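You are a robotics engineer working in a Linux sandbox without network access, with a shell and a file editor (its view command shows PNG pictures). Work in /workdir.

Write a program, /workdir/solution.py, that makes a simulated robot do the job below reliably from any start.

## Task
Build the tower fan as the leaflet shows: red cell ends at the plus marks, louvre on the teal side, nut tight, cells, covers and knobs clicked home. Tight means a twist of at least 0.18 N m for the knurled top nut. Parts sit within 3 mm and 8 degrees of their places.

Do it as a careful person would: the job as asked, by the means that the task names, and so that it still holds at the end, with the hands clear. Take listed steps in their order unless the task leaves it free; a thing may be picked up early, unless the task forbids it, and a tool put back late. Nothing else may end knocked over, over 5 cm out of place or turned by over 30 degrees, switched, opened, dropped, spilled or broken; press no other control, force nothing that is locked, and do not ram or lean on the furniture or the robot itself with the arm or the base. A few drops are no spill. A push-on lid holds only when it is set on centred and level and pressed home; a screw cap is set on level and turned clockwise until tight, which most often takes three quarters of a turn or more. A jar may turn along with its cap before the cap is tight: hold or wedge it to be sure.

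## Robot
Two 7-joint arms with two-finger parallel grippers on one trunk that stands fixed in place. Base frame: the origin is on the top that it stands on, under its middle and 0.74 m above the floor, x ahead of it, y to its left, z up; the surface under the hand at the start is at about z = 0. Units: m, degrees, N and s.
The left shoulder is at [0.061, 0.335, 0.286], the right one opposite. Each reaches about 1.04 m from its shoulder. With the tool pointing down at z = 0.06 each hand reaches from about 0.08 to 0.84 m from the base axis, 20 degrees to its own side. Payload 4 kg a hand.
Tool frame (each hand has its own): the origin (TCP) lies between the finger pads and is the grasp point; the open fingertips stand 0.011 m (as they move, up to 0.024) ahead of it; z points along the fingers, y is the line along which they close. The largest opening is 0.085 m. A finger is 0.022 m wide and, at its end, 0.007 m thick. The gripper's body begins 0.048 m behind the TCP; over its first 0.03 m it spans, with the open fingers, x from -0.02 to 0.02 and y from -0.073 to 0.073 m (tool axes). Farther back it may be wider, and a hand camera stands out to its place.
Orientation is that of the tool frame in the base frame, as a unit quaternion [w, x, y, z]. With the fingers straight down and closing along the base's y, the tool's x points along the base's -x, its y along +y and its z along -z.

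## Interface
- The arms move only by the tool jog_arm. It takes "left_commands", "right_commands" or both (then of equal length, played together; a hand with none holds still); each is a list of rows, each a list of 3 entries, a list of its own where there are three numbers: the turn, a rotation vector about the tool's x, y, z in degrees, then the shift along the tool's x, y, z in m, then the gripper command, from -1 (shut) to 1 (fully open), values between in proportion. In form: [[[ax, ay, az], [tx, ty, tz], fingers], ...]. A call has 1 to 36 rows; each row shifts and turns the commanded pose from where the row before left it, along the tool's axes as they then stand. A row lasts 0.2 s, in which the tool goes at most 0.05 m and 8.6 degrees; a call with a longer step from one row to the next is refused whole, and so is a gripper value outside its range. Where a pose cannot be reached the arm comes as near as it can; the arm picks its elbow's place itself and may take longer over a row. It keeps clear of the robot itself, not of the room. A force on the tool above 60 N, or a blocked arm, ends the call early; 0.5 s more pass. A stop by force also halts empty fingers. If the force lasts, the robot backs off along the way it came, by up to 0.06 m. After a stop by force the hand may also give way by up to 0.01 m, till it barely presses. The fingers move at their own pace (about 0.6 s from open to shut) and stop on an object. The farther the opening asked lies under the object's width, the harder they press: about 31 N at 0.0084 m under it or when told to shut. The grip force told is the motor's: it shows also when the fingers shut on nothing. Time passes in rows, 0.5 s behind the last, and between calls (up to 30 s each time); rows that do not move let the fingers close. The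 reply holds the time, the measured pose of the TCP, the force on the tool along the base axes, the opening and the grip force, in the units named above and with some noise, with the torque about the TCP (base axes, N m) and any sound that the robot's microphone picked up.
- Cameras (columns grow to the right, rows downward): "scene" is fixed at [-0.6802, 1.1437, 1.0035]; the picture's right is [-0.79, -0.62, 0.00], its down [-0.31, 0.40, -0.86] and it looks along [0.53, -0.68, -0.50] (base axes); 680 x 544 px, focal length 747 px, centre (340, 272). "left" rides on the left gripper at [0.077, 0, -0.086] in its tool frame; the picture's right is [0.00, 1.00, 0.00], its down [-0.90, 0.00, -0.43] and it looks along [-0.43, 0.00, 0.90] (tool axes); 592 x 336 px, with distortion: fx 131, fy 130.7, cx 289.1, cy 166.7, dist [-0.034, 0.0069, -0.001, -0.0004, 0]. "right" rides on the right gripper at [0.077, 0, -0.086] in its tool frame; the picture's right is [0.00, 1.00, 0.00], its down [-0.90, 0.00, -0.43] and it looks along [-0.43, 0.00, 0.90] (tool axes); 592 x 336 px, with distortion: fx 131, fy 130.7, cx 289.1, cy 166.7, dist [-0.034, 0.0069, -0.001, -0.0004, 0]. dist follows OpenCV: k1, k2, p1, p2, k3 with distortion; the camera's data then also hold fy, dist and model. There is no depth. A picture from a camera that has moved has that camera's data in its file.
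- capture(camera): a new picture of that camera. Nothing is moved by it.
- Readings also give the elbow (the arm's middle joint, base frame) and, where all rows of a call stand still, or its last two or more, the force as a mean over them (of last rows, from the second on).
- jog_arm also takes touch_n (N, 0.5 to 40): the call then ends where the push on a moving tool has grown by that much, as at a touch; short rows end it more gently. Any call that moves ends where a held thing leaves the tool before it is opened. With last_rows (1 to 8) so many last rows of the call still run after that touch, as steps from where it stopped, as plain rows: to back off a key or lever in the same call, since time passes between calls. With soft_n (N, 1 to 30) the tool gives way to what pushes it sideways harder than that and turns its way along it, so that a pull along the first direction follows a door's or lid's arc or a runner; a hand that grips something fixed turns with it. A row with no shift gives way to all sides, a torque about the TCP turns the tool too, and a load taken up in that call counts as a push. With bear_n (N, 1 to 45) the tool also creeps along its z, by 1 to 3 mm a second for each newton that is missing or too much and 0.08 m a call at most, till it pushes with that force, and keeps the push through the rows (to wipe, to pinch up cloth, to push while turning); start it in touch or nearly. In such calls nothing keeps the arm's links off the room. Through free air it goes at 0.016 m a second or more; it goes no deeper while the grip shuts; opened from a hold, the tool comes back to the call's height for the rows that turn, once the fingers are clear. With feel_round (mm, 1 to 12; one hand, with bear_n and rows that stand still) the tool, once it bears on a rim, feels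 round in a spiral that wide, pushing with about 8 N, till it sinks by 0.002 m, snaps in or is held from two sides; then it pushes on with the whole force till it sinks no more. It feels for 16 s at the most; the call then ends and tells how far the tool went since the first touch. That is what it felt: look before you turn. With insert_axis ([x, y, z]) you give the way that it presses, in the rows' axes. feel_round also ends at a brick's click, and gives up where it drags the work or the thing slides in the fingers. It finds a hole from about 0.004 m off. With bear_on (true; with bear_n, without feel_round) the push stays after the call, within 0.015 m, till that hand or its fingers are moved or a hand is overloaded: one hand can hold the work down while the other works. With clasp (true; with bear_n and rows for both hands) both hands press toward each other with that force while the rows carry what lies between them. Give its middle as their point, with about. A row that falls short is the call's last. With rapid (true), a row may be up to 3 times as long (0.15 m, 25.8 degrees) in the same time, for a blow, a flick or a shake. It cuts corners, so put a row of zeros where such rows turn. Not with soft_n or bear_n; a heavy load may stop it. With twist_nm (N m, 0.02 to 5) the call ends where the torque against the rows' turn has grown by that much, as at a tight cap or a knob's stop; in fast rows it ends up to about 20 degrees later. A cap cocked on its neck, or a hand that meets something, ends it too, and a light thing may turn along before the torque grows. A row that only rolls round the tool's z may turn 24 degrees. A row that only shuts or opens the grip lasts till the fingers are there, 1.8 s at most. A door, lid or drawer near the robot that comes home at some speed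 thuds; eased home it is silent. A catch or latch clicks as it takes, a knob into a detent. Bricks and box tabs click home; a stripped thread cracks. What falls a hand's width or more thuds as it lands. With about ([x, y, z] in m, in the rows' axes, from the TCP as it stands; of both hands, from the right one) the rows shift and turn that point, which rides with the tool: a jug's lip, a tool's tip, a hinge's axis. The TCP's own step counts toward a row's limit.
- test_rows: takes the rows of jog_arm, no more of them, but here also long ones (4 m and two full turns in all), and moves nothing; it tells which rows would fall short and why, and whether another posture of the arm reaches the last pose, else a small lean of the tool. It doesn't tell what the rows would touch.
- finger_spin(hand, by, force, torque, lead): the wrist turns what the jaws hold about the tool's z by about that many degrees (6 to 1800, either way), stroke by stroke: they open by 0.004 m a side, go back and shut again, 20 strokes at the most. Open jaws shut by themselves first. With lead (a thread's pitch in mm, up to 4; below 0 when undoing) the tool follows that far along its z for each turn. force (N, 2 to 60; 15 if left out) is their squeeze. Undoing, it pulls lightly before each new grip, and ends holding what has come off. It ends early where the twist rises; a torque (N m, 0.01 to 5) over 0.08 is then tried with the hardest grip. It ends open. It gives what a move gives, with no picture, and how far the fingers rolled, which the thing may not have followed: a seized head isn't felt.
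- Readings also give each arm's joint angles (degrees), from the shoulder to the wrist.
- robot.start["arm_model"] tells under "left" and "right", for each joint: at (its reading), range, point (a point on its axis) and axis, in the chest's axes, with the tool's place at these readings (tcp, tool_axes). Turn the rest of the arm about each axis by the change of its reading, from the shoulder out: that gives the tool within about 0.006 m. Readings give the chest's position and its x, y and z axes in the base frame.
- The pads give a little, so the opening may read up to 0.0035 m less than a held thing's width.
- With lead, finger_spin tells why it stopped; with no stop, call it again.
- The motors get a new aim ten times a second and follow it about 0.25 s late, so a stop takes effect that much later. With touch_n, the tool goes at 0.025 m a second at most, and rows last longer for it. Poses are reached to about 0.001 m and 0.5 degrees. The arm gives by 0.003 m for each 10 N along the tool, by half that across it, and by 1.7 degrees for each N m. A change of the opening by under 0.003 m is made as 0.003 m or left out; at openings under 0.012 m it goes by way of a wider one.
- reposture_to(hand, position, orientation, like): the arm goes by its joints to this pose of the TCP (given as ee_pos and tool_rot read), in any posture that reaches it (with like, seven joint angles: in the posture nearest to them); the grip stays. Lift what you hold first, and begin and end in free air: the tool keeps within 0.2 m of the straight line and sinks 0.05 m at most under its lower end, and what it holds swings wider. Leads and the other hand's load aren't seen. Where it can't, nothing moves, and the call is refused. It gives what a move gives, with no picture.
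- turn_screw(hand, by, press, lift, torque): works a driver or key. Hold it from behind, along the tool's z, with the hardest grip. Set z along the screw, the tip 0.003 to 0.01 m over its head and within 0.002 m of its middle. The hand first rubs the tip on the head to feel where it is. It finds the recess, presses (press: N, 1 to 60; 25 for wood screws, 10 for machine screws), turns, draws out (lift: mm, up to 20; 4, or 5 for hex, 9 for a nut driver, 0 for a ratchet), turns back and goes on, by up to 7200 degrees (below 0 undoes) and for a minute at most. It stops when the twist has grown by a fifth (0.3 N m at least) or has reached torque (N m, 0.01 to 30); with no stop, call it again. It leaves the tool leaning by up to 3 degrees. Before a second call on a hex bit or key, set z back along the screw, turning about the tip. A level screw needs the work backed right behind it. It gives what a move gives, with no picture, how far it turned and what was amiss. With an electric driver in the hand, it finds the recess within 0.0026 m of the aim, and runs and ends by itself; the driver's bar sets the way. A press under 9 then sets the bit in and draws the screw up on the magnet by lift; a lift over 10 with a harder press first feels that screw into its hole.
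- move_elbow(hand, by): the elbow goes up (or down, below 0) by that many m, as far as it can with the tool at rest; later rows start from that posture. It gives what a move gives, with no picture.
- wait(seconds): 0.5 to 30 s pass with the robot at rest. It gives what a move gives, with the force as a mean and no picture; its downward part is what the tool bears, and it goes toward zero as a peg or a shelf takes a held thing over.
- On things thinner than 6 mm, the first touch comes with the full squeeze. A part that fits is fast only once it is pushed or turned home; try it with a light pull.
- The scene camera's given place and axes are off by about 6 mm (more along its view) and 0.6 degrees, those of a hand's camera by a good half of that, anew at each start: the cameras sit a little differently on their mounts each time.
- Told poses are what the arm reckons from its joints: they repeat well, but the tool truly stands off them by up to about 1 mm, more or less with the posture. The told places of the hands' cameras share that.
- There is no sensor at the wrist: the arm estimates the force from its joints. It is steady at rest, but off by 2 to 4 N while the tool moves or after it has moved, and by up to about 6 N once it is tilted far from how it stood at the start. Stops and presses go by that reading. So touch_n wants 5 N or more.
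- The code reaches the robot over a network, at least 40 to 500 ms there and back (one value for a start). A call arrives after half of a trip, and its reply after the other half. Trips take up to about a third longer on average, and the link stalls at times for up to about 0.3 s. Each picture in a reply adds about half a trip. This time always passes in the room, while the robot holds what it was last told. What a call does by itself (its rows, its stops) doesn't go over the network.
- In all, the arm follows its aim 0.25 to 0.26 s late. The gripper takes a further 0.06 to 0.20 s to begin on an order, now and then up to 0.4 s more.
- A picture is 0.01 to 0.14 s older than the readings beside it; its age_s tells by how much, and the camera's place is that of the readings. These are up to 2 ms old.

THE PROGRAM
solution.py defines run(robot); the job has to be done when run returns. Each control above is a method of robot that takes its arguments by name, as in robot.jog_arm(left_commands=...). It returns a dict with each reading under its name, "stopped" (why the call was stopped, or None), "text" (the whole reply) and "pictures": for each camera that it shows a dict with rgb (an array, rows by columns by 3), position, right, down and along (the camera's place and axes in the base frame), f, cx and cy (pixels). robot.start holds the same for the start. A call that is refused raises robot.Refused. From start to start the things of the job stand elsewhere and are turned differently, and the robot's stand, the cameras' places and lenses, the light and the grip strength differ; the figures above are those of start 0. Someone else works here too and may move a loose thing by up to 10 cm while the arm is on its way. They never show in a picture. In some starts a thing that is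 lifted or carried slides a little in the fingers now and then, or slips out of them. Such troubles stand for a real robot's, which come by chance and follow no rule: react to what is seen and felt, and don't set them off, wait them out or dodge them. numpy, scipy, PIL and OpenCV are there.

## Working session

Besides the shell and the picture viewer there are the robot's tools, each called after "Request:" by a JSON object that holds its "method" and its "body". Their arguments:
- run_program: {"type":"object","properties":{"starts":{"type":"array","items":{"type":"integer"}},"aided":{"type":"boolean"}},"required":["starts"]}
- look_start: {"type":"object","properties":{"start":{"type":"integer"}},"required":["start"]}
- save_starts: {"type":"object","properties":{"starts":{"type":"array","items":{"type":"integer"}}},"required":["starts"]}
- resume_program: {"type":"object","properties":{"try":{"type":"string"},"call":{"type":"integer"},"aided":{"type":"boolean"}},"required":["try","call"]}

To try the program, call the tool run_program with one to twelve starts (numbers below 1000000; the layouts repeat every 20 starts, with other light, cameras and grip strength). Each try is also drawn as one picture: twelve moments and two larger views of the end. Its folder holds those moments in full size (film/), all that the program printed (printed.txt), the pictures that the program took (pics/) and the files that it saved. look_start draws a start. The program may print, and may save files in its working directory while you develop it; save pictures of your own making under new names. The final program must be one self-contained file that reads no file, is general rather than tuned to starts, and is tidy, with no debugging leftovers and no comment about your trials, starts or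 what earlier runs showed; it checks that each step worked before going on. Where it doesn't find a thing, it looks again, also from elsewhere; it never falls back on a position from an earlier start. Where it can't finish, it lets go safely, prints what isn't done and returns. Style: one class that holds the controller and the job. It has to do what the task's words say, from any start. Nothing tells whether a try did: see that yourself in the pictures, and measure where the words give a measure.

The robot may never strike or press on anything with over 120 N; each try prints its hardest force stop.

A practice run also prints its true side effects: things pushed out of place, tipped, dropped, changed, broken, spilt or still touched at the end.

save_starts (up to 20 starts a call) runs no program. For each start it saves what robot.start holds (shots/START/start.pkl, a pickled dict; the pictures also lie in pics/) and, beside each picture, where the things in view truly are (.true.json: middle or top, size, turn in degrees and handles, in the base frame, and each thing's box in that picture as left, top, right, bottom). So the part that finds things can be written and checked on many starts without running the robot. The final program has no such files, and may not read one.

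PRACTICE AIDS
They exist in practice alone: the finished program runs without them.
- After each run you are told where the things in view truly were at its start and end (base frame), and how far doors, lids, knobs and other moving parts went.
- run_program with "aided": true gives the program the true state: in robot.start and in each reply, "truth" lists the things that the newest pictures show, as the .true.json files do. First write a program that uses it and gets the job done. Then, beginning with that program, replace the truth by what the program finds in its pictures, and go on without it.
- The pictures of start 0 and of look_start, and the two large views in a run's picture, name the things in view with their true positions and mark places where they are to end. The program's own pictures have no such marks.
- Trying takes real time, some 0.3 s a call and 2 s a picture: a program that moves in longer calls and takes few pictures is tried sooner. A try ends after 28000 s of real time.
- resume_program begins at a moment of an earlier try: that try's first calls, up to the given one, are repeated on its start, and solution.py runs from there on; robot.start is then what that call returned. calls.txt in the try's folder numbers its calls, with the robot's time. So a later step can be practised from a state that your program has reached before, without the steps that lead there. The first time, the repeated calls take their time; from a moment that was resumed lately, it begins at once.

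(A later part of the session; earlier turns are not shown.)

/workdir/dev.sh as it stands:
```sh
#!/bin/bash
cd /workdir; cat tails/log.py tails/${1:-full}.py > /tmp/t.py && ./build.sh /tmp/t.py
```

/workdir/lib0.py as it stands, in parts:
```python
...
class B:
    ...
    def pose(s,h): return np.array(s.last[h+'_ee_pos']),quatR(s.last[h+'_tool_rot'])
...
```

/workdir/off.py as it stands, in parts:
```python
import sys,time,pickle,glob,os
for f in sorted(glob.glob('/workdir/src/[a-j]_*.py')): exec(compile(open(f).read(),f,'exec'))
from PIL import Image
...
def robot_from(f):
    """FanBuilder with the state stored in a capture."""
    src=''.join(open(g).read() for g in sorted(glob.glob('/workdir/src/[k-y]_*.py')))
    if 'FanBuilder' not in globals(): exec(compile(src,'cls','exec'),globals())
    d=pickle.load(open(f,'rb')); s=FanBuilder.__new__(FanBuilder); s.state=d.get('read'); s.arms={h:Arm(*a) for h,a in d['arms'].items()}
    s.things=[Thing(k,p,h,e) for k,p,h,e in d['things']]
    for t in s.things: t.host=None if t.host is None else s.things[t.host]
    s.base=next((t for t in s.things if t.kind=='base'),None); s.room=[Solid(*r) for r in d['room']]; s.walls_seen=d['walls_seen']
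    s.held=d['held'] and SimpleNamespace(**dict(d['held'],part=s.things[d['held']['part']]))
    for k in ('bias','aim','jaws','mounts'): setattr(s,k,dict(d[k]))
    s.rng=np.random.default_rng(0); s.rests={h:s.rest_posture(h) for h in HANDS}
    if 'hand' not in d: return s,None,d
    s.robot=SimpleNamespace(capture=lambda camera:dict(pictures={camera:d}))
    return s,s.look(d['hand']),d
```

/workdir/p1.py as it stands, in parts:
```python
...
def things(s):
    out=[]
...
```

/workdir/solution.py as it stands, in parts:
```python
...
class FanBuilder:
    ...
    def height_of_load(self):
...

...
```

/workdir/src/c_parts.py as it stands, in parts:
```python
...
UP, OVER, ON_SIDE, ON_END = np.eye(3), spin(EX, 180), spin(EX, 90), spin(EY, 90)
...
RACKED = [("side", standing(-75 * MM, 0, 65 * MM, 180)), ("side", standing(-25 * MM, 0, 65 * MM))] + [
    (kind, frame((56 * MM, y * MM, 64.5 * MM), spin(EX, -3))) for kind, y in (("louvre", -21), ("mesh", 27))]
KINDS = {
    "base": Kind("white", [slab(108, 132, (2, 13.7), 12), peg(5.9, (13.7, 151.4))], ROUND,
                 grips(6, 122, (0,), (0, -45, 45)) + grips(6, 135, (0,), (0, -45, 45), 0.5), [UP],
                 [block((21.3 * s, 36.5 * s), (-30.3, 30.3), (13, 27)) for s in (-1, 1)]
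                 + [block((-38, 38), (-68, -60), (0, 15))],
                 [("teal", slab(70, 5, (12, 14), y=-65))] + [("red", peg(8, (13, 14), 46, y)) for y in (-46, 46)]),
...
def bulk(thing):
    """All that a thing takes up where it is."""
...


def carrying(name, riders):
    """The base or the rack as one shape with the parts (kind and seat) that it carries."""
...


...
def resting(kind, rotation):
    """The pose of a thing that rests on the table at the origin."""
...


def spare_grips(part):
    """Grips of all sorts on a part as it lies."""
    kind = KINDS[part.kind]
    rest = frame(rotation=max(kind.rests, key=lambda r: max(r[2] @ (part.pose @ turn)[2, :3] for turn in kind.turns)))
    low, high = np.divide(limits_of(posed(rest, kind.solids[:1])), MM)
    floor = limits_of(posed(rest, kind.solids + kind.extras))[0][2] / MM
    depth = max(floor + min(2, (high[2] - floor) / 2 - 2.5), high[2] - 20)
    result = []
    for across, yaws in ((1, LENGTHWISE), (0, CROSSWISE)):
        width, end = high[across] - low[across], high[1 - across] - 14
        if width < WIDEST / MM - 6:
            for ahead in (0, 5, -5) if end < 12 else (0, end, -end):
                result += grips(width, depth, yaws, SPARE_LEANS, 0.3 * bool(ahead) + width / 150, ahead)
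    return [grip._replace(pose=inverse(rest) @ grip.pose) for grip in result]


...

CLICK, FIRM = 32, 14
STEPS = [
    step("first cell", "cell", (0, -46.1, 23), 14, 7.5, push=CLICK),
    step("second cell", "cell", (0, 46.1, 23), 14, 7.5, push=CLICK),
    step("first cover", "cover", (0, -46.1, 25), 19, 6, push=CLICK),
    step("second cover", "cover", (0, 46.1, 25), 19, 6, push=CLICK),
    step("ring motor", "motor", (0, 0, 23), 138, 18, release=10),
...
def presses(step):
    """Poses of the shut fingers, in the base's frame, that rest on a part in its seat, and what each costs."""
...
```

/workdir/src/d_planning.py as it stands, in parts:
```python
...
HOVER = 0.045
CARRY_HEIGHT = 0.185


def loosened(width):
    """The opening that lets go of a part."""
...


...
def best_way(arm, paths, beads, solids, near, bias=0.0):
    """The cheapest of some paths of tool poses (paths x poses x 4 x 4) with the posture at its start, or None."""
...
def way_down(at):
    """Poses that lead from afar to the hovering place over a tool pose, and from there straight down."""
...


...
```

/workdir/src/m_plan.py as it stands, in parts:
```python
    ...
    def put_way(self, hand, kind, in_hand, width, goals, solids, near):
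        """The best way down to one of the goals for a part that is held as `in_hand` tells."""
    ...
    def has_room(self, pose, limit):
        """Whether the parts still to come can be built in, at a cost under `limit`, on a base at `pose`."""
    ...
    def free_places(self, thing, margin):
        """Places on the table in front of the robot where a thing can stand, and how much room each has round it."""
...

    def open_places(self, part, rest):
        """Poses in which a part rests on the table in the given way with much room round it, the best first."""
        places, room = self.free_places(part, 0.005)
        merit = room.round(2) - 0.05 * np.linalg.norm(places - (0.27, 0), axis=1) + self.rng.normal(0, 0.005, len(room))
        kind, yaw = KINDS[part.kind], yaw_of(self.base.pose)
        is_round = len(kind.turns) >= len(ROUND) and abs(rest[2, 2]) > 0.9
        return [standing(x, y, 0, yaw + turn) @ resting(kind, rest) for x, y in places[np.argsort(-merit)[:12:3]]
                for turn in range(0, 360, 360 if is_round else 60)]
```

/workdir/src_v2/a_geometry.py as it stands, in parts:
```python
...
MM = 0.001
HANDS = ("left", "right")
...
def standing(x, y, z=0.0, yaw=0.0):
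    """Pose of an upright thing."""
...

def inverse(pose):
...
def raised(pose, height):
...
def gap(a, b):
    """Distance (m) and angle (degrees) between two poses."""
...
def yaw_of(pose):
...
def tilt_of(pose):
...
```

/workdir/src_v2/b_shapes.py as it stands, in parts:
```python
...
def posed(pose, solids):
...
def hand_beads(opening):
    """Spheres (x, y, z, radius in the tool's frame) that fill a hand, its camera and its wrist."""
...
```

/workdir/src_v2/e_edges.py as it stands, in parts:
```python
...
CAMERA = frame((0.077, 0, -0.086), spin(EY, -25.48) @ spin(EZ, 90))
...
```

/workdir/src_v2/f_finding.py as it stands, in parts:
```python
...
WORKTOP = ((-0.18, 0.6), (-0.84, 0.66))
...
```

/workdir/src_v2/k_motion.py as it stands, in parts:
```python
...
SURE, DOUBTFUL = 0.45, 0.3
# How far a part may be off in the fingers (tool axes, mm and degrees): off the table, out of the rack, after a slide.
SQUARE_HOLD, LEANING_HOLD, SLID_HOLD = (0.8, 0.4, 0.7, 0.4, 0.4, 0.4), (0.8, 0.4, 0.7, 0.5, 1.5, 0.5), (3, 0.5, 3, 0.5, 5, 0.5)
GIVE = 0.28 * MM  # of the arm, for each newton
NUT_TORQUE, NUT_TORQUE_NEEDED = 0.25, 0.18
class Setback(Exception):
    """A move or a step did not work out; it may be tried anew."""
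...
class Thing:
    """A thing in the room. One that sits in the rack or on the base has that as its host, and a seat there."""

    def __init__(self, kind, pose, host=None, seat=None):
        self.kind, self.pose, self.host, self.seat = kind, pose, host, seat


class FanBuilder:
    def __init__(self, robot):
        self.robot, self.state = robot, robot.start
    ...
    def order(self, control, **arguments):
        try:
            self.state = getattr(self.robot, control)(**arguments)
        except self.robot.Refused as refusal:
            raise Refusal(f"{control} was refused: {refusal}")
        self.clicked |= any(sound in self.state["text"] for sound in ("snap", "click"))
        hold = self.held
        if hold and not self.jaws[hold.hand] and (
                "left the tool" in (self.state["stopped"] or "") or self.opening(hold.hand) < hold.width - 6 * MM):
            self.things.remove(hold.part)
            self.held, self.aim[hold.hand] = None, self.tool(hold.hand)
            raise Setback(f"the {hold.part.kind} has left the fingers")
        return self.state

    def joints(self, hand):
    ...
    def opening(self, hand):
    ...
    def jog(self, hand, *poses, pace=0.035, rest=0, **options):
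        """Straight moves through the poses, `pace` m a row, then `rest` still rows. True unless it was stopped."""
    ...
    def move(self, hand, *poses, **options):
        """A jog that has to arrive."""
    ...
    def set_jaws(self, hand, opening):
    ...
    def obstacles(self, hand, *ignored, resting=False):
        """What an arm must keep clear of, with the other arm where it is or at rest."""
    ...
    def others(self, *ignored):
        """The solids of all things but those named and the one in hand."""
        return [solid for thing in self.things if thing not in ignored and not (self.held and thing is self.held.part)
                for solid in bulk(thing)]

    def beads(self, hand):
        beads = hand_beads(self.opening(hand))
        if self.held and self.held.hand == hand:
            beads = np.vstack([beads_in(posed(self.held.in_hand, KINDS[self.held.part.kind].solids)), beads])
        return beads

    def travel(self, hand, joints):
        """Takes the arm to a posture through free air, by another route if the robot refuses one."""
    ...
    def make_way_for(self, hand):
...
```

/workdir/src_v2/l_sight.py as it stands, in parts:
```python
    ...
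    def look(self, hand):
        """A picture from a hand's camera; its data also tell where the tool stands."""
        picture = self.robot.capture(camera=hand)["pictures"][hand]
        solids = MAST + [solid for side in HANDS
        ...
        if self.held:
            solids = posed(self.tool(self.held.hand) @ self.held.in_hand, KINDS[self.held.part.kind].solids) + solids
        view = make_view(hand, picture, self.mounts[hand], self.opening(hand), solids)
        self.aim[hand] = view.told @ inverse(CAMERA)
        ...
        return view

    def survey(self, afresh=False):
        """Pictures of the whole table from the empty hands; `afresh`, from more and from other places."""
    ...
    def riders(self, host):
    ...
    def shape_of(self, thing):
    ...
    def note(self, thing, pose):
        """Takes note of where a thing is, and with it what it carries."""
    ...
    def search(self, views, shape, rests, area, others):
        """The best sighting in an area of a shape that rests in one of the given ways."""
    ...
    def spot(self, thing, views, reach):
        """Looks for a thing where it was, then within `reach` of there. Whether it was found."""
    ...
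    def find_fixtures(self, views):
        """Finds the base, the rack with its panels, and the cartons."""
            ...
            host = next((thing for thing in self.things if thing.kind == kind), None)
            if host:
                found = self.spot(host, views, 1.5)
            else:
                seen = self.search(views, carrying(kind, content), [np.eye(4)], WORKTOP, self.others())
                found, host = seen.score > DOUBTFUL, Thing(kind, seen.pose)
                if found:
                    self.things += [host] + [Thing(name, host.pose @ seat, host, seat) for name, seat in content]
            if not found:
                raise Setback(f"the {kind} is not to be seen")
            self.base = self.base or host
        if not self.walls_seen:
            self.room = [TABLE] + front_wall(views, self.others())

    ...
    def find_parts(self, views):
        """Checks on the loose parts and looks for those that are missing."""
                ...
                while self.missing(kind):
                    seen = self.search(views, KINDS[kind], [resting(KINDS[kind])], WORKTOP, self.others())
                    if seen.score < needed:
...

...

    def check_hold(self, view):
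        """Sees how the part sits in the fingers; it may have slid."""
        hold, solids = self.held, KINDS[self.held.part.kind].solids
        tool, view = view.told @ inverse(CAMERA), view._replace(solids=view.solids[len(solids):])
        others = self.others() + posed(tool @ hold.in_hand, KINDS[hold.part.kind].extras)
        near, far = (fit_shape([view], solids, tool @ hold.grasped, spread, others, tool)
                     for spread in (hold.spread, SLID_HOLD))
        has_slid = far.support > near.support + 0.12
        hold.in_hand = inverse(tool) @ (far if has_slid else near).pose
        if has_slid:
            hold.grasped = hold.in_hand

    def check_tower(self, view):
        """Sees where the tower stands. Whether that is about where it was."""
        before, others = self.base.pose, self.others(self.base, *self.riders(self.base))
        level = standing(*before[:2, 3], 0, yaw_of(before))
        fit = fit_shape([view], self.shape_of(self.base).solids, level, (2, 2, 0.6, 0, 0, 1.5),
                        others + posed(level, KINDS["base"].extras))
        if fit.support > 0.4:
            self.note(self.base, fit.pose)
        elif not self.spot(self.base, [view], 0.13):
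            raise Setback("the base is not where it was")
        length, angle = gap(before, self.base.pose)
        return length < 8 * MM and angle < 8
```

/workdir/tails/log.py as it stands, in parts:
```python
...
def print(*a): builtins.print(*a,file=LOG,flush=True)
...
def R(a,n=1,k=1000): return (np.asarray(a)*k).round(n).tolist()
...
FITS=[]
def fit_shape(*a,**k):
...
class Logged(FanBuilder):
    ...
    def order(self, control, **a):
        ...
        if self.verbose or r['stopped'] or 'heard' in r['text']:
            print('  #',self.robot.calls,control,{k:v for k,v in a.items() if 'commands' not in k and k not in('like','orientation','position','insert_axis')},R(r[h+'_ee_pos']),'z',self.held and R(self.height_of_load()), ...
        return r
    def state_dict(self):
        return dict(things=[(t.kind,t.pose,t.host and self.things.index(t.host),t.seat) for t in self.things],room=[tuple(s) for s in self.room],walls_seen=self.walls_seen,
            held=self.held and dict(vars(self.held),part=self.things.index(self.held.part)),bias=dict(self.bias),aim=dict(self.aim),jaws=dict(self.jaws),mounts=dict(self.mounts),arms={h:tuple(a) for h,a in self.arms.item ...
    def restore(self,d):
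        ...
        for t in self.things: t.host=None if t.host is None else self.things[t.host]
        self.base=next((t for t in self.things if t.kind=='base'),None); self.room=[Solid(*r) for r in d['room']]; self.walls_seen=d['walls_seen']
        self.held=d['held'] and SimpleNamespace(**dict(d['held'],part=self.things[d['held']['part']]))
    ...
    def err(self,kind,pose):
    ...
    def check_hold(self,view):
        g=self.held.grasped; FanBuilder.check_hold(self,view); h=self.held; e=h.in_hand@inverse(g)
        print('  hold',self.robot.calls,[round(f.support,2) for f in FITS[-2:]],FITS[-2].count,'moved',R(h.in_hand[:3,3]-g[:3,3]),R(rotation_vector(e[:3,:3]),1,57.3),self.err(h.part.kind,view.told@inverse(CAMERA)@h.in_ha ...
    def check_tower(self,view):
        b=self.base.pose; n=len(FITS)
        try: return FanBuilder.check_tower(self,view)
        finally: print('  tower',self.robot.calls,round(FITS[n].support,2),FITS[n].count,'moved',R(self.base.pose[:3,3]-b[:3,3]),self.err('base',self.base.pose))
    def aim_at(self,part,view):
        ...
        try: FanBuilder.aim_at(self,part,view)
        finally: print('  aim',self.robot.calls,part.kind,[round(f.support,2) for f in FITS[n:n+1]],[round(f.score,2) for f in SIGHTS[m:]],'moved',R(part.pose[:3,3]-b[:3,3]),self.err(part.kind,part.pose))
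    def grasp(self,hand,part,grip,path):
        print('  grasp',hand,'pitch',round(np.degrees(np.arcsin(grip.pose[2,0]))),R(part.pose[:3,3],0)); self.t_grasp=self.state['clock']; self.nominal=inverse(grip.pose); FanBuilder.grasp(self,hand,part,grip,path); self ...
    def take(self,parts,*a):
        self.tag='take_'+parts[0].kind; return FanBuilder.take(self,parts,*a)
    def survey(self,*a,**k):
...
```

```bash
cd /workdir && cat > src/n_handling.py <<'E'

    # ------------------------------------------------------------ taking and letting go

    def take(self, parts, goals, spare=False):
        """Takes up one of the parts in a grip that suits the goals. False if there is no such grip."""
        for _ in range(3):
            plans = (self.plan(part, goals, spare_grips(part) if spare else KINDS[part.kind].grips) for part in parts)
            plan = min(filter(None, plans), key=lambda p: p.cost, default=None)
            if plan is None:
                return False
            path = self.hover(plan.hand, plan.part, plan.opening, plan.way)
            if path is not None:
                self.grasp(plan, path)
                return True
        raise Setback(f"the {parts[0].kind} keeps moving")

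    def hover(self, hand, part, opening, way):
        """Brings a hand over a part and looks. Gives the way's poses by that look, or None if it needs a new way."""
        planned = part.pose
        self.make_way_for(hand)
        if opening < self.jaws[hand]:
            self.set_jaws(hand, opening)
        self.travel(hand, way.joints)
        self.jaws[hand] = opening
        self.move(hand, way.poses[1], rest=3)
        self.aim_at(part, self.look(hand))
        length, angle = gap(planned, part.pose)
        if length < 7 * MM and angle < 8:
            return part.pose @ inverse(planned) @ way.poses
        self.move(hand, way.poses[0])
        return None

    def grasp(self, plan, path):
        hand, part, grip = plan.hand, plan.part, plan.grip
        self.move(hand, path[1])
        self.move(hand, path[-1], touch_n=12, rest=1)
        self.set_jaws(hand, 0)
        if abs(self.opening(hand) - grip.width) > 4 * MM:
            self.set_jaws(hand, plan.opening)
            raise Setback(f"the {part.kind} is not between the fingers")
        self.held = SimpleNamespace(hand=hand, part=part, width=self.opening(hand), in_hand=inverse(grip.pose),
                                    grasped=inverse(grip.pose), spread=LEANING_HOLD if part.host else SQUARE_HOLD)
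        part.host = None
        self.move(hand, path[1], pace=0.015)
        self.move(hand, path[0], rest=2)

    def load_pose(self):
        return self.tool(self.held.hand) @ self.held.in_hand

    def lower(self, height, force, pace):
        """Lowers the part in hand straight down to a height, or until it pushes with `force`."""
        hand = self.held.hand
        return self.jog(hand, raised(self.aim[hand], height - self.load_pose()[2, 3]), touch_n=force, pace=pace)

    def let_go(self, clear):
        """Opens the fingers a little and rises to the height `clear`."""
        hold, hand, self.held = self.held, self.held.hand, None
        self.set_jaws(hand, loosened(hold.width))
        self.move(hand, raised(self.aim[hand], 0.025), pace=0.01)
        self.move(hand, raised(self.aim[hand], max(clear - self.aim[hand][2, 3], 0)), rest=2)

    def way_for_load(self, goals):
        hold, hand = self.held, self.held.hand
        return self.put_way(hand, hold.part.kind, hold.in_hand, hold.width, goals,
                            self.obstacles(hand, resting=True), self.joints(hand))

    def carry_to(self, goals):
        """Carries the part in hand to the start of its way down to one of the goals, and gives that way."""
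        hand, way = self.held.hand, self.way_for_load(goals)
        if way is None:
            raise Setback(f"there is no way to put the {self.held.part.kind} down")
        self.make_way_for(hand)
        self.travel(hand, way.joints)
        self.move(hand, way.poses[0], rest=2)
        return way

    def set_down(self, goals):
        """Sets the part in hand down on the table, from one of the goals, which are just over it."""
        hand, part = self.held.hand, self.held.part
        way = self.carry_to(goals)
        goal = raised(way.poses[-1] @ self.held.in_hand, -LEEWAY)
        self.move(hand, raised(way.poses[-1], 0.04))
        self.lower(goal[2, 3] - 5 * MM, 7, 0.002)
        self.note(part, righted(KINDS[part.kind], goal))
        self.let_go(way.poses[-1][2, 3] + 0.06)
        if not self.spot(part, [self.look(hand)], 0.05):
            raise Setback(f"the {part.kind} does not lie where it was put")

    def put_aside(self):
        """Sets the part in hand down in the open, upright if that can be done."""
        part = self.held.part
        choices = (self.open_places(part, rest) for rest in KINDS[part.kind].rests)
        self.set_down(next(filter(self.way_for_load, choices), []))

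    def bring_out(self, parts, seat):
        """Sets a part that no grip takes to its seat down where one does, or at least turns it that way."""
        name, kind = parts[0].kind, KINDS[parts[0].kind]
        for rest in kind.rests:
            goals = self.open_places(parts[0], rest)
            if rest is kind.rests[0]:
                handy = (goal for goal in goals if self.plan(Thing(name, raised(goal, -LEEWAY)), [seat], kind.grips))
                goals = list(itertools.islice(handy, 6))
            if goals and self.take(parts, goals, spare=True):
                return self.set_down(goals)
        raise Setback(f"the {name} cannot be reached")

    def fetch(self, step):
        """Takes up a part for a step, in a grip in which it can be built in."""
        for _ in range(4):
            parts = [thing for thing in self.things if thing.kind == step.kind and not thing.step]
            if not parts:
                raise Setback(f"the {step.name} is not to be seen")
            seat = raised(self.base.pose @ step.seat, step.release)
            if self.take(parts, [seat]):
                return
            self.bring_out(parts, seat)
        raise Setback(f"no grip suits the {step.name}")
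E
cat > src/o_job.py <<'E'

    # ------------------------------------------------------------ building a part in

    def line_up(self, step):
        """Brings the part in hand to just over its way in, by sight. Gives the height at which the hand is clear."""
        hold, hand = self.held, self.held.hand
        for _ in range(3):
            way = self.carry_to([raised(self.base.pose @ step.seat, step.release)])
            seat = inverse(self.base.pose) @ raised(way.poses[-1], -step.release) @ hold.in_hand
            view = self.look(hand)
            if self.check_hold(view) & self.check_host(self.base, view):
                break
        else:
            raise Setback("the base keeps moving")
        goal = raised(self.base.pose @ seat, step.entry + 6 * MM) @ inverse(hold.in_hand)
        for _ in range(3):
            self.move(hand, raised(goal, max(self.aim[hand][2, 3] - goal[2, 3], 0)))
            self.move(hand, goal, touch_n=10, rest=2)
            view = self.look(hand)
            if not self.check_hold(view) & self.check_host(self.base, view):
                raise Setback("the part and the base are no longer lined up")
            goal = raised(self.base.pose @ seat, step.entry + 6 * MM) @ inverse(hold.in_hand)
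            length, angle = gap(self.aim[hand], goal)
            if length < 2.5 * MM and angle < 1.5:
                break
        self.move(hand, goal, rest=1)
        return way.poses[0][2, 3]

    def insert(self, step):
        """Lowers the part into its guides, feeling for them if it meets a rim."""
        hand, home = self.held.hand, (self.base.pose @ step.seat)[2, 3]
        self.clicked = False
        for attempt in range(3):
            self.lower(home + step.release + MM, 8, 0.004)
            if self.clicked or self.load_pose()[2, 3] < home + step.slack:
                return
            if attempt < 2:
                self.jog(hand, rest=2, bear_n=12, feel_round=4, insert_axis=(-self.aim[hand][2, :3]).tolist())
        raise Setback(f"the {step.name} does not go in")

    def press(self, part, force):
        """Presses on a part in its seat with the shut fingers. Gives how far over its place it then sits."""
        poses, costs = presses(part.step)
        for _ in range(3):
            paths = [way_down(at) for at in self.base.pose @ poses]
            ways = {hand: best_way(self.arms[hand], paths, hand_beads(0), self.obstacles(hand, part, resting=True),
                                   self.joints(hand), costs) for hand in HANDS}
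            hand = min(filter(ways.get, HANDS), key=lambda side: ways[side].cost, default=None)
            path = self.hover(hand, part, 0, ways[hand]) if hand else None
            if path is not None:
                self.move(hand, path[1])
                self.jog(hand, raised(path[-1], -force * GIVE - 6 * MM), touch_n=force, pace=0.002)
                excess = self.tool(hand)[2, 3] - path[-1][2, 3]
                self.move(hand, path[1], pace=0.015)
                self.move(hand, path[0])
                return excess
        raise Setback(f"the {part.step.name} cannot be pressed")

    def press_home(self, part):
        """Presses a part till it clicks, or till it is down if it has no catch."""
        step = part.step
        for force in (step.push, step.push + 10):
            excess = self.press(part, force)
            if self.clicked and step.push == CLICK or abs(excess) < 3.5 * MM and step.push < CLICK:
                return
            if excess < -3.5 * MM:
                self.things.remove(part)
                raise Setback(f"the {step.name} is not in its place")
        self.seat(part, raised(step.seat, excess))
        raise Setback(f"the {step.name} does not go home")

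    def twist(self, hand, by, torque):
        """Turns the nut on, and gives the twist that it has met."""
        text = self.order("finger_spin", hand=hand, by=by, force=20, torque=torque, lead=1.0)["text"]
        self.aim[hand] = self.tool(hand)
        slipping = re.search(r"at about ([\d.]+) N m", text)
        return torque if "rose to the torque" in text else float(slipping[1]) if slipping else 0.0

    def tighten_nut(self):
        """Runs the nut down its thread, then tightens it. Whether it has twice met the twist that it needs."""
        hand = self.held.hand
        self.jaws[hand] = loosened(self.held.width)
        if not any(self.twist(hand, 1080, 0.07) for _ in range(4)):
            return False
        tight = (None for _ in range(8) if self.twist(hand, 120, NUT_TORQUE) > NUT_TORQUE_NEEDED + 0.02)
        return len(list(itertools.islice(tight, 2))) == 2

    def seat(self, part, seat, step=None):
        """Takes note that a part sits on the base; with a step, in its place."""
        part.host, part.seat, part.step, part.pose = self.base, seat, step, self.base.pose @ seat

    def seated(self, step):
        return next((thing for thing in self.things if thing.step is step), None)

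    def build_in(self, step):
        if not self.seated(step):
            if not self.held:
                self.fetch(step)
            part, clear = self.held.part, self.line_up(step)
            self.insert(step)
            if step.kind == "nut" and not self.tighten_nut():
                self.seat(part, inverse(self.base.pose) @ self.load_pose())
            else:
                self.seat(part, step.seat, step)
            self.let_go(clear)
            if not part.step:
                raise Setback("the nut does not get tight")
        if step.push:
            self.press_home(self.seated(step))

    # ------------------------------------------------------------ the job

    def make_room(self):
        """Moves the base, as little as will do, if the hands lack room round it."""
        if self.has_room(self.base.pose, 3.5):
            return
        places = self.free_places(self.base, -0.01)[0]
        places = places[np.argsort(np.linalg.norm(places - self.base.pose[:2, 3], axis=1))][::3]
        for limit, (x, y) in itertools.product((2, 3.5), places):
            goal = standing(x, y, LEEWAY, yaw_of(self.base.pose))
            if self.has_room(goal, limit) and self.take([self.base], [goal]):
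                return self.set_down([goal])

    def rise(self):
        """Lifts both hands straight up, clear of everything on the table."""
        for hand in HANDS:
            goal = raised(self.aim[hand], max(0.34 - self.aim[hand][2, 3], 0))
            goal[0, 3] = min(goal[0, 3], 0.4)
            self.jog(hand, raised(self.aim[hand], goal[2, 3] - self.aim[hand][2, 3]), goal, pace=0.02)

    def recover(self, attempt):
        """Gets the hands clear after a setback. A part in hand gets a second try, else all is looked at afresh."""
        self.rise()
        if self.held and attempt % 2 and self.held.part is not self.base:
            return
        if self.held and self.held.part.kind not in dict(RACKED):
            self.put_aside()
        if self.walls_seen:
            views = self.survey(afresh=True)
            self.find_fixtures(views)
            self.find_parts(views)
            if not self.held:
                self.make_room()

    def persist(self, name, action, *arguments):
        """Tries an action until it works, a few times at most."""
        for attempt in range(8):
            try:
                if attempt:
                    self.recover(attempt)
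                return action(*arguments)
            except Setback as setback:
                print(f"{name}: {setback}")
        raise Setback(f"{name} failed")

    def withdraw(self):
        """Puts down what is still in hand and takes both hands out of the way."""
        for _ in range(3):
            with suppress(Setback):
                self.rise()
                if self.held:
                    self.put_aside()
                for hand in HANDS:
                    self.travel(hand, self.rests[hand])
                return

    def build(self):
        todo = list(STEPS)
        try:
            self.rise()
            self.persist("looking round", self.get_bearings)
            self.persist("making room", self.make_room)
            while todo:
                self.persist(todo[0].name, self.build_in, todo[0])
                todo.pop(0)
        except Setback:
            print("Not done:", ", ".join(step.name for step in todo))
        self.withdraw()
E
python - <<'E'
def sub(p,*pairs):
    p='/workdir/'+p; s=open(p).read()
    for a,b in pairs:
        assert a in s,(p,a); s=s.replace(a,b)
    open(p,'w').write(s)
sub('src/m_plan.py',('count=6','7'),
 ("return [standing(x, y, 0, yaw + turn)","return [standing(x, y, LEEWAY, yaw + turn)"),
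 ('"""Poses in which a part rests on the table in the given way with much room round it, the best first."""','"""Poses just over the table for a part that is to rest in the given way with much room round it."""'))
sub('src/d_planning.py',("CARRY_HEIGHT = 0.185\n","CARRY_HEIGHT = 0.185\nLEEWAY = 4 * MM  # over the table, from where a part is lowered by feel\n"))
sub('src/c_parts.py',("CLICK, FIRM = 32, 14","CLICK, FIRM = 30, 14"),
('def spare_grips(part):','''def righted(kind, pose):
    """The pose the right way up, if the thing is the same either way up."""
    return max((pose @ turn for turn in kind.turns), key=lambda turned: turned[2, 2].round(1))


def spare_grips(part):'''))
sub('src/k_motion.py',
('''# How far a part may be off in the fingers (tool axes, mm and degrees): off the table, out of the rack, after a slide.
SQUARE_HOLD, LEANING_HOLD, SLID_HOLD = (0.8, 0.4, 0.7, 0.4, 0.4, 0.4), (0.8, 0.4, 0.7, 0.5, 1.5, 0.5), (3, 0.5, 3, 0.5, 5, 0.5)
''','''# How far a part may be off in the fingers (tool axes, mm and degrees): off the table, out of the rack, after slides.
SQUARE_HOLD, LEANING_HOLD = (0.8, 0.4, 0.7, 0.4, 0.4, 0.4), (0.8, 0.4, 0.7, 0.5, 1.5, 0.5)
SLID_HOLDS = (2.5, 0.5, 2.5, 0.5, 3, 0.5), (5, 0.5, 5, 0.5, 12, 0.5)
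'''),
('''has that as its host, and a seat there."""

    def __init__(self, kind, pose, host=None, seat=None):
        self.kind, self.pose, self.host, self.seat = kind, pose, host, seat
''','''has that as its host, and a seat there.

    A part that has been put in its place also has its step.
    """

    def __init__(self, kind, pose, host=None, seat=None):
        self.kind, self.pose, self.host, self.seat, self.step = kind, pose, host, seat, None
'''),
('''        self.clicked |= any(sound in self.state["text"] for sound in ("snap", "click"))
''','''        for sound in re.findall(r"\\b(snap|click|pop)\\b", self.state["text"]):
            self.clicked = sound != "pop"
'''),
('''        return [solid for thing in self.things if thing not in ignored and not (self.held and thing is self.held.part)
                for solid in bulk(thing)]
''','''        ignored += (self.held.part, *self.riders(self.held.part)) if self.held else ()
        return [solid for thing in self.things if thing not in ignored for solid in bulk(thing)]
'''),
('''posed(self.held.in_hand, KINDS[self.held.part.kind].solids)), beads])''','''posed(self.held.in_hand, self.shape_of(self.held.part).solids)), beads])'''))
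s=open('/workdir/src/l_sight.py').read()
s=s[:s.index('    def check_hold')]+'''    def check_hold(self, view):
        """Sees how the part sits in the fingers; it may have slid. Whether it is about where it was."""
        hold, kind = self.held, KINDS[self.held.part.kind]
        tool, view = view.told @ inverse(CAMERA), view._replace(solids=view.solids[len(kind.solids):])
        before, others = hold.in_hand, self.others() + posed(tool @ hold.in_hand, kind.extras)
        best = fit_shape([view], kind.solids, tool @ hold.grasped, hold.spread, others, tool)
        for spread, good_enough in zip(SLID_HOLDS, (1, 0.42)):
            if best.support < good_enough:
                fit = fit_shape([view], kind.solids, tool @ hold.grasped, spread, others, tool, 3)
                if fit.support > best.support + 0.12:
                    best, hold.grasped = fit, inverse(tool) @ fit.pose
        if best.support < 0.3:
            raise Setback(f"the {hold.part.kind} does not sit right in the fingers")
        hold.in_hand = inverse(tool) @ best.pose
        return gap(before, hold.in_hand)[1] < 6

    def check_host(self, host, view):
        """Sees where the base or the rack stands. Whether that is about where it was."""
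        before, others = host.pose, self.others(host, *self.riders(host))
        level = standing(*before[:2, 3], 0, yaw_of(before))
        fit = fit_shape([view], self.shape_of(host).solids, level, (2, 2, 0.6, 0, 0, 1.5),
                        others + posed(level, KINDS[host.kind].extras))
        if fit.support > 0.4:
            self.note(host, fit.pose)
        elif not self.spot(host, [view], 0.13):
            raise Setback(f"the {host.kind} is not where it was")
        length, angle = gap(before, host.pose)
        return length < 8 * MM and angle < 8

    def aim_at(self, part, view):
        """Finds a part under the hand."""
        if part.host:
            self.check_host(part.host, view)
            if part.step:
                return
            spread = (2, 2, 2, 3, 3, 2) if part.host is self.base else (0.5, 0.5, 0.3, 0.3, 0.3, 0.5)
            fit = fit_shape([view], KINDS[part.kind].solids, part.pose, spread, self.others(part))
            if fit.support > 0.3:
                part.pose = fit.pose
                return
        elif self.spot(part, [view], 0.13):
            return
        raise Setback(f"the {part.kind} is not where it was")
'''
open('/workdir/src/l_sight.py','w').write(s)
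sub('src/l_sight.py',
('''            if host:
                found = self.spot(host, views, 1.5)
            else:
                seen = self.search(views, carrying(kind, content), [np.eye(4)], WORKTOP, self.others())
                found, host = seen.score > DOUBTFUL, Thing(kind, seen.pose)
                if found:
                    self.things += [host] + [Thing(name, host.pose @ seat, host, seat) for name, seat in content]
            if not found:
                raise Setback(f"the {kind} is not to be seen")
            self.base = self.base or host
''','''            if host:
                self.spot(host, views, 1.5)
                continue
            seen = self.search(views, carrying(kind, content), [np.eye(4)], WORKTOP, self.others())
            if seen.score < DOUBTFUL:
                raise Setback(f"the {kind} is not to be seen")
            host = Thing(kind, seen.pose)
            self.things += [host] + [Thing(name, host.pose @ seat, host, seat) for name, seat in content]
            self.base = self.base or host
'''),
("[resting(KINDS[kind])]","[resting(KINDS[kind], UP)]"),
("posed(self.tool(self.held.hand) @ self.held.in_hand, KINDS[self.held.part.kind].solids)","posed(self.load_pose(), KINDS[self.held.part.kind].solids)"))
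sub('tails/log.py',
("self.held and R(self.height_of_load())","self.held and R(self.load_pose()[2,3])"),
("t.seat) for t in self.things],room","t.seat) for t in self.things],steps=[t.step and t.step.name for t in self.things],room"),
("        self.base=next(","        for t,n in zip(self.things,d.get('steps',[])): t.step=next((s for s in STEPS if s.name==n),None)\n        self.base=next("),
("g=self.held.grasped; FanBuilder.check_hold(self,view); h=self.held; e=h.in_hand@inverse(g)\n        print('  hold',self.robot.calls,[round(f.support,2) for f in FITS[-2:]],FITS[-2].count,",
 "g=self.held.grasped; n=len(FITS); h=self.held\n        try: return FanBuilder.check_hold(self,view)\n        finally: e=h.in_hand@inverse(g); print('  hold',self.robot.calls,[round(f.support,2) for f in FITS[n:]],FITS[n].count,"),
("""def check_tower(self,view):
        b=self.base.pose; n=len(FITS)
        try: return FanBuilder.check_tower(self,view)
        finally: print('  tower',self.robot.calls,round(FITS[n].support,2),FITS[n].count,'moved',R(self.base.pose[:3,3]-b[:3,3]),self.err('base',self.base.pose))""",
"""def check_host(self,host,view):
        b=host.pose; n=len(FITS)
        try: return FanBuilder.check_host(self,host,view)
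        finally: print('  tower' if host is self.base else '  rack',self.robot.calls,round(FITS[n].support,2),FITS[n].count,'moved',R(host.pose[:3,3]-b[:3,3]),self.err(host.kind,host.pose))
    def press(self,part,force):
        self.tag='press_'+part.kind; e=FanBuilder.press(self,part,force); print('  pressed',part.kind,force,'excess',R(e),'clicked',self.clicked); return e
    def bring_out(self,parts,seat):
        print('  BRING_OUT',self.robot.calls,[(R(p.pose[:3,3],0),round(tilt_of(p.pose))) for p in parts]); return FanBuilder.bring_out(self,parts,seat)
    def set_down(self,goals):
        p=self.held.part; FanBuilder.set_down(self,goals); print('  set down',p.kind,R(p.pose[:3,3],0),self.err(p.kind,p.pose))"""),
("finally: print('  aim',self.robot.calls,part.kind,[round(f.support,2) for f in FITS[n:n+1]]","finally: part.step or print('  aim',self.robot.calls,part.kind,[round(f.support,2) for f in FITS[n:n+2]]"),
("""def grasp(self,hand,part,grip,path):
        print('  grasp',hand,'pitch',round(np.degrees(np.arcsin(grip.pose[2,0]))),R(part.pose[:3,3],0));""",
"""def grasp(self,plan,path):
        hand,part,grip=plan[:3]; print('  grasp',hand,'pitch',round(np.degrees(np.arcsin(path[-1][2,0]))),R(part.pose[:3,3],0),'w',R(grip.width,0),R(plan.opening,0),'cost',round(plan.cost,1));"""),
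("FanBuilder.grasp(self,hand,part,grip,path)","FanBuilder.grasp(self,plan,path)"),
("""def take(self,parts,*a):
        self.tag='take_'+parts[0].kind; return FanBuilder.take(self,parts,*a)""","""def take(self,parts,*a,**k):
        self.tag='take_'+parts[0].kind; return FanBuilder.take(self,parts,*a,**k)"""))
sub('off.py',("    s.base=next(","    for t,n in zip(s.things,d.get('steps',[])): t.step=next((x for x in STEPS if x.name==n),None)\n    s.base=next("))
E
cat > sub.py <<'E'
def sub(p,*pairs):
    p='/workdir/'+p; s=open(p).read()
    for a,b in pairs:
        assert a in s,(p,a); s=s.replace(a,b)
    open(p,'w').write(s)
E
./dev.sh && cat > pl.py <<'E'
exec(open('/workdir/off.py').read())
# offline: plan every step from the state after the survey
for run in sys.argv[1:]:
    f=sorted(glob.glob(f'runs/{run}/cap*take_cell.pkl'))[0]; s,v,d=robot_from(f); t0=time.time(); out=[]
    print(run,'room',s.has_room(s.base.pose,3.5),s.has_room(s.base.pose,2),round(time.time()-t0,1))
    for st in STEPS:
        parts=[t for t in s.things if t.kind==st.kind and not t.step]; seat=raised(s.base.pose@st.seat,st.release)
        pl=min(filter(None,(s.plan(p,[seat],KINDS[p.kind].grips) for p in parts)),key=lambda p:p.cost,default=None)
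        part=pl.part if pl else parts[0]; s.seat(part,st.seat,st); pc=''
        if st.push:
            poses,costs=presses(st); paths=[way_down(at) for at in s.base.pose@poses]
            ws=[best_way(s.arms[h],paths,hand_beads(0),s.obstacles(h,part,resting=True),s.rests[h],costs) for h in HANDS]
            pc='/'+str(min([round(w.cost,1) for w in ws if w],default=None))
        out.append(f"{st.kind}:{pl and round(pl.cost,1)}{'n' if pl and pl.opening-pl.grip.width<0.009 else ''}{pc}")
    print('   ',' '.join(out),round(time.time()-t0))
E
export OMP_NUM_THREADS=1 OPENBLAS_NUM_THREADS=1; (python pl.py 014_start40 014_start41 014_start43 014_start44 014_start45 014_start46 > /tmp/a &  python pl.py 014_start47 014_start48 014_start49 014_start55 014_start56 014_start57 >/tmp/b; wait); cat /tmp/a /tmp/b
```

```text
014_start40 room True True 1.2
    cell:2.9/0.8 cell:2.8/0.8 cover:1.6/1.1 cover:1.6/1.1 motor:1.9 drum:0.9 drum:1.0 drum:0.9 side:0.8/0.3 side:2.8n/0.3 louvre:1.4/1.0 mesh:1.4/1.0 plate:0.8/0.7 nut:None knob:2.0/0.7 knob:2.3/0.7 10
014_start41 room True True 1.2
    cell:2.8/1.1 cell:2.5/0.9 cover:1.7/1.2 cover:1.3/1.2 motor:1.9 drum:0.9 drum:1.0 drum:1.2 side:0.6/0.4 side:0.6/0.5 louvre:1.4/1.1 mesh:2.4/1.1 plate:1.1/0.8 nut:0.5 knob:2.2/0.8 knob:2.3/1.0 10
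014_start43 room True True 1.3
    cell:2.9/0.9 cell:3.1/1.1 cover:1.5/1.2 cover:1.9/1.2 motor:1.8 drum:1.0 drum:0.9 drum:0.7 side:0.5/0.2 side:0.6/0.2 louvre:1.2/1.0 mesh:1.2/1.0 plate:0.8/0.6 nut:None knob:1.9/0.7 knob:2.0/0.7 9
014_start44 room True True 1.2
    cell:2.9/0.8 cell:2.6/0.8 cover:1.5/1.1 cover:1.3/1.2 motor:1.7 drum:0.9 drum:0.9 drum:1.0 side:0.8/0.3 side:0.8/0.4 louvre:1.3/1.0 mesh:1.5/1.1 plate:1.1/0.8 nut:None knob:1.9/0.7 knob:2.0/0.7 10
014_start45 room True True 1.2
    cell:2.8/0.9 cell:None/0.9 cover:1.5/1.1 cover:2.8/1.5 motor:1.8 drum:0.9 drum:0.9 drum:0.7 side:0.5/0.3 side:0.5/0.3 louvre:1.2/1.1 mesh:1.4/1.1 plate:0.8/0.7 nut:None knob:2.0/0.8 knob:2.1/0.8 9
014_start46 room True True 1.2
    cell:2.8/0.8 cell:2.5/0.8 cover:1.5/1.1 cover:1.4/1.1 motor:1.9 drum:0.9 drum:0.9 drum:0.9 side:1.1/0.3 side:0.4/0.3 louvre:1.3/1.0 mesh:1.2/1.0 plate:0.7/0.7 nut:2.0 knob:2.1/0.7 knob:2.2/0.7 9
014_start47 room True True 1.2
    cell:2.8/0.8 cell:2.6/0.8 cover:1.5/1.2 cover:1.3/1.2 motor:1.8 drum:1.0 drum:0.9 drum:1.0 side:0.6/0.4 side:0.7/0.4 louvre:1.8/1.1 mesh:1.4/1.1 plate:0.9/0.8 nut:None knob:2.0/0.8 knob:2.1/0.8 10
014_start48 room False False 0.5
    cell:2.8/1.0 cell:5.8/1.2 cover:1.6/1.2 cover:None/1.7 motor:1.8 drum:1.0 drum:1.0 drum:0.8 side:0.9/0.2 side:0.4/0.2 louvre:1.2/1.0 mesh:1.2/0.9 plate:0.9/0.6 nut:None knob:1.9/0.6 knob:2.0/0.7 8
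014_start49 room True True 1.2
    cell:3.0/0.8 cell:3.2n/0.9 cover:1.6/1.1 cover:1.4/1.2 motor:1.8 drum:0.9 drum:0.9 drum:1.0 side:0.5/0.4 side:1.1/0.3 louvre:1.3/1.1 mesh:1.7/1.1 plate:0.9/0.8 nut:2.2 knob:2.0/0.8 knob:2.0/0.8 9
014_start55 room True True 1.2
    cell:2.8/0.9 cell:2.6/0.9 cover:1.5/1.2 cover:1.6/1.1 motor:1.7 drum:0.9 drum:0.9 drum:0.7 side:0.5/0.3 side:0.9/0.3 louvre:1.4/1.1 mesh:1.2/1.1 plate:1.3/0.7 nut:0.5 knob:2.0/0.7 knob:2.1/0.8 10
014_start56 room True False 0.9
    cell:2.8/0.9 cell:None/1.1 cover:1.6/1.1 cover:2.9/1.2 motor:1.8 drum:0.9 drum:0.9 drum:0.6 side:0.5/0.3 side:0.6/0.3 louvre:1.2/1.0 mesh:1.3/1.1 plate:0.8/0.7 nut:None knob:2.0/0.7 knob:2.0/0.7 10
014_start57 room True True 1.2
    cell:2.9/0.9 cell:2.9/0.9 cover:1.6/1.2 cover:1.8/1.2 motor:1.7 drum:1.0 drum:0.9 drum:0.6 side:0.6/0.2 side:0.8/0.2 louvre:1.2/1.0 mesh:1.2/1.0 plate:0.7/0.6 nut:None knob:2.0/0.7 knob:2.4/0.7 9
```

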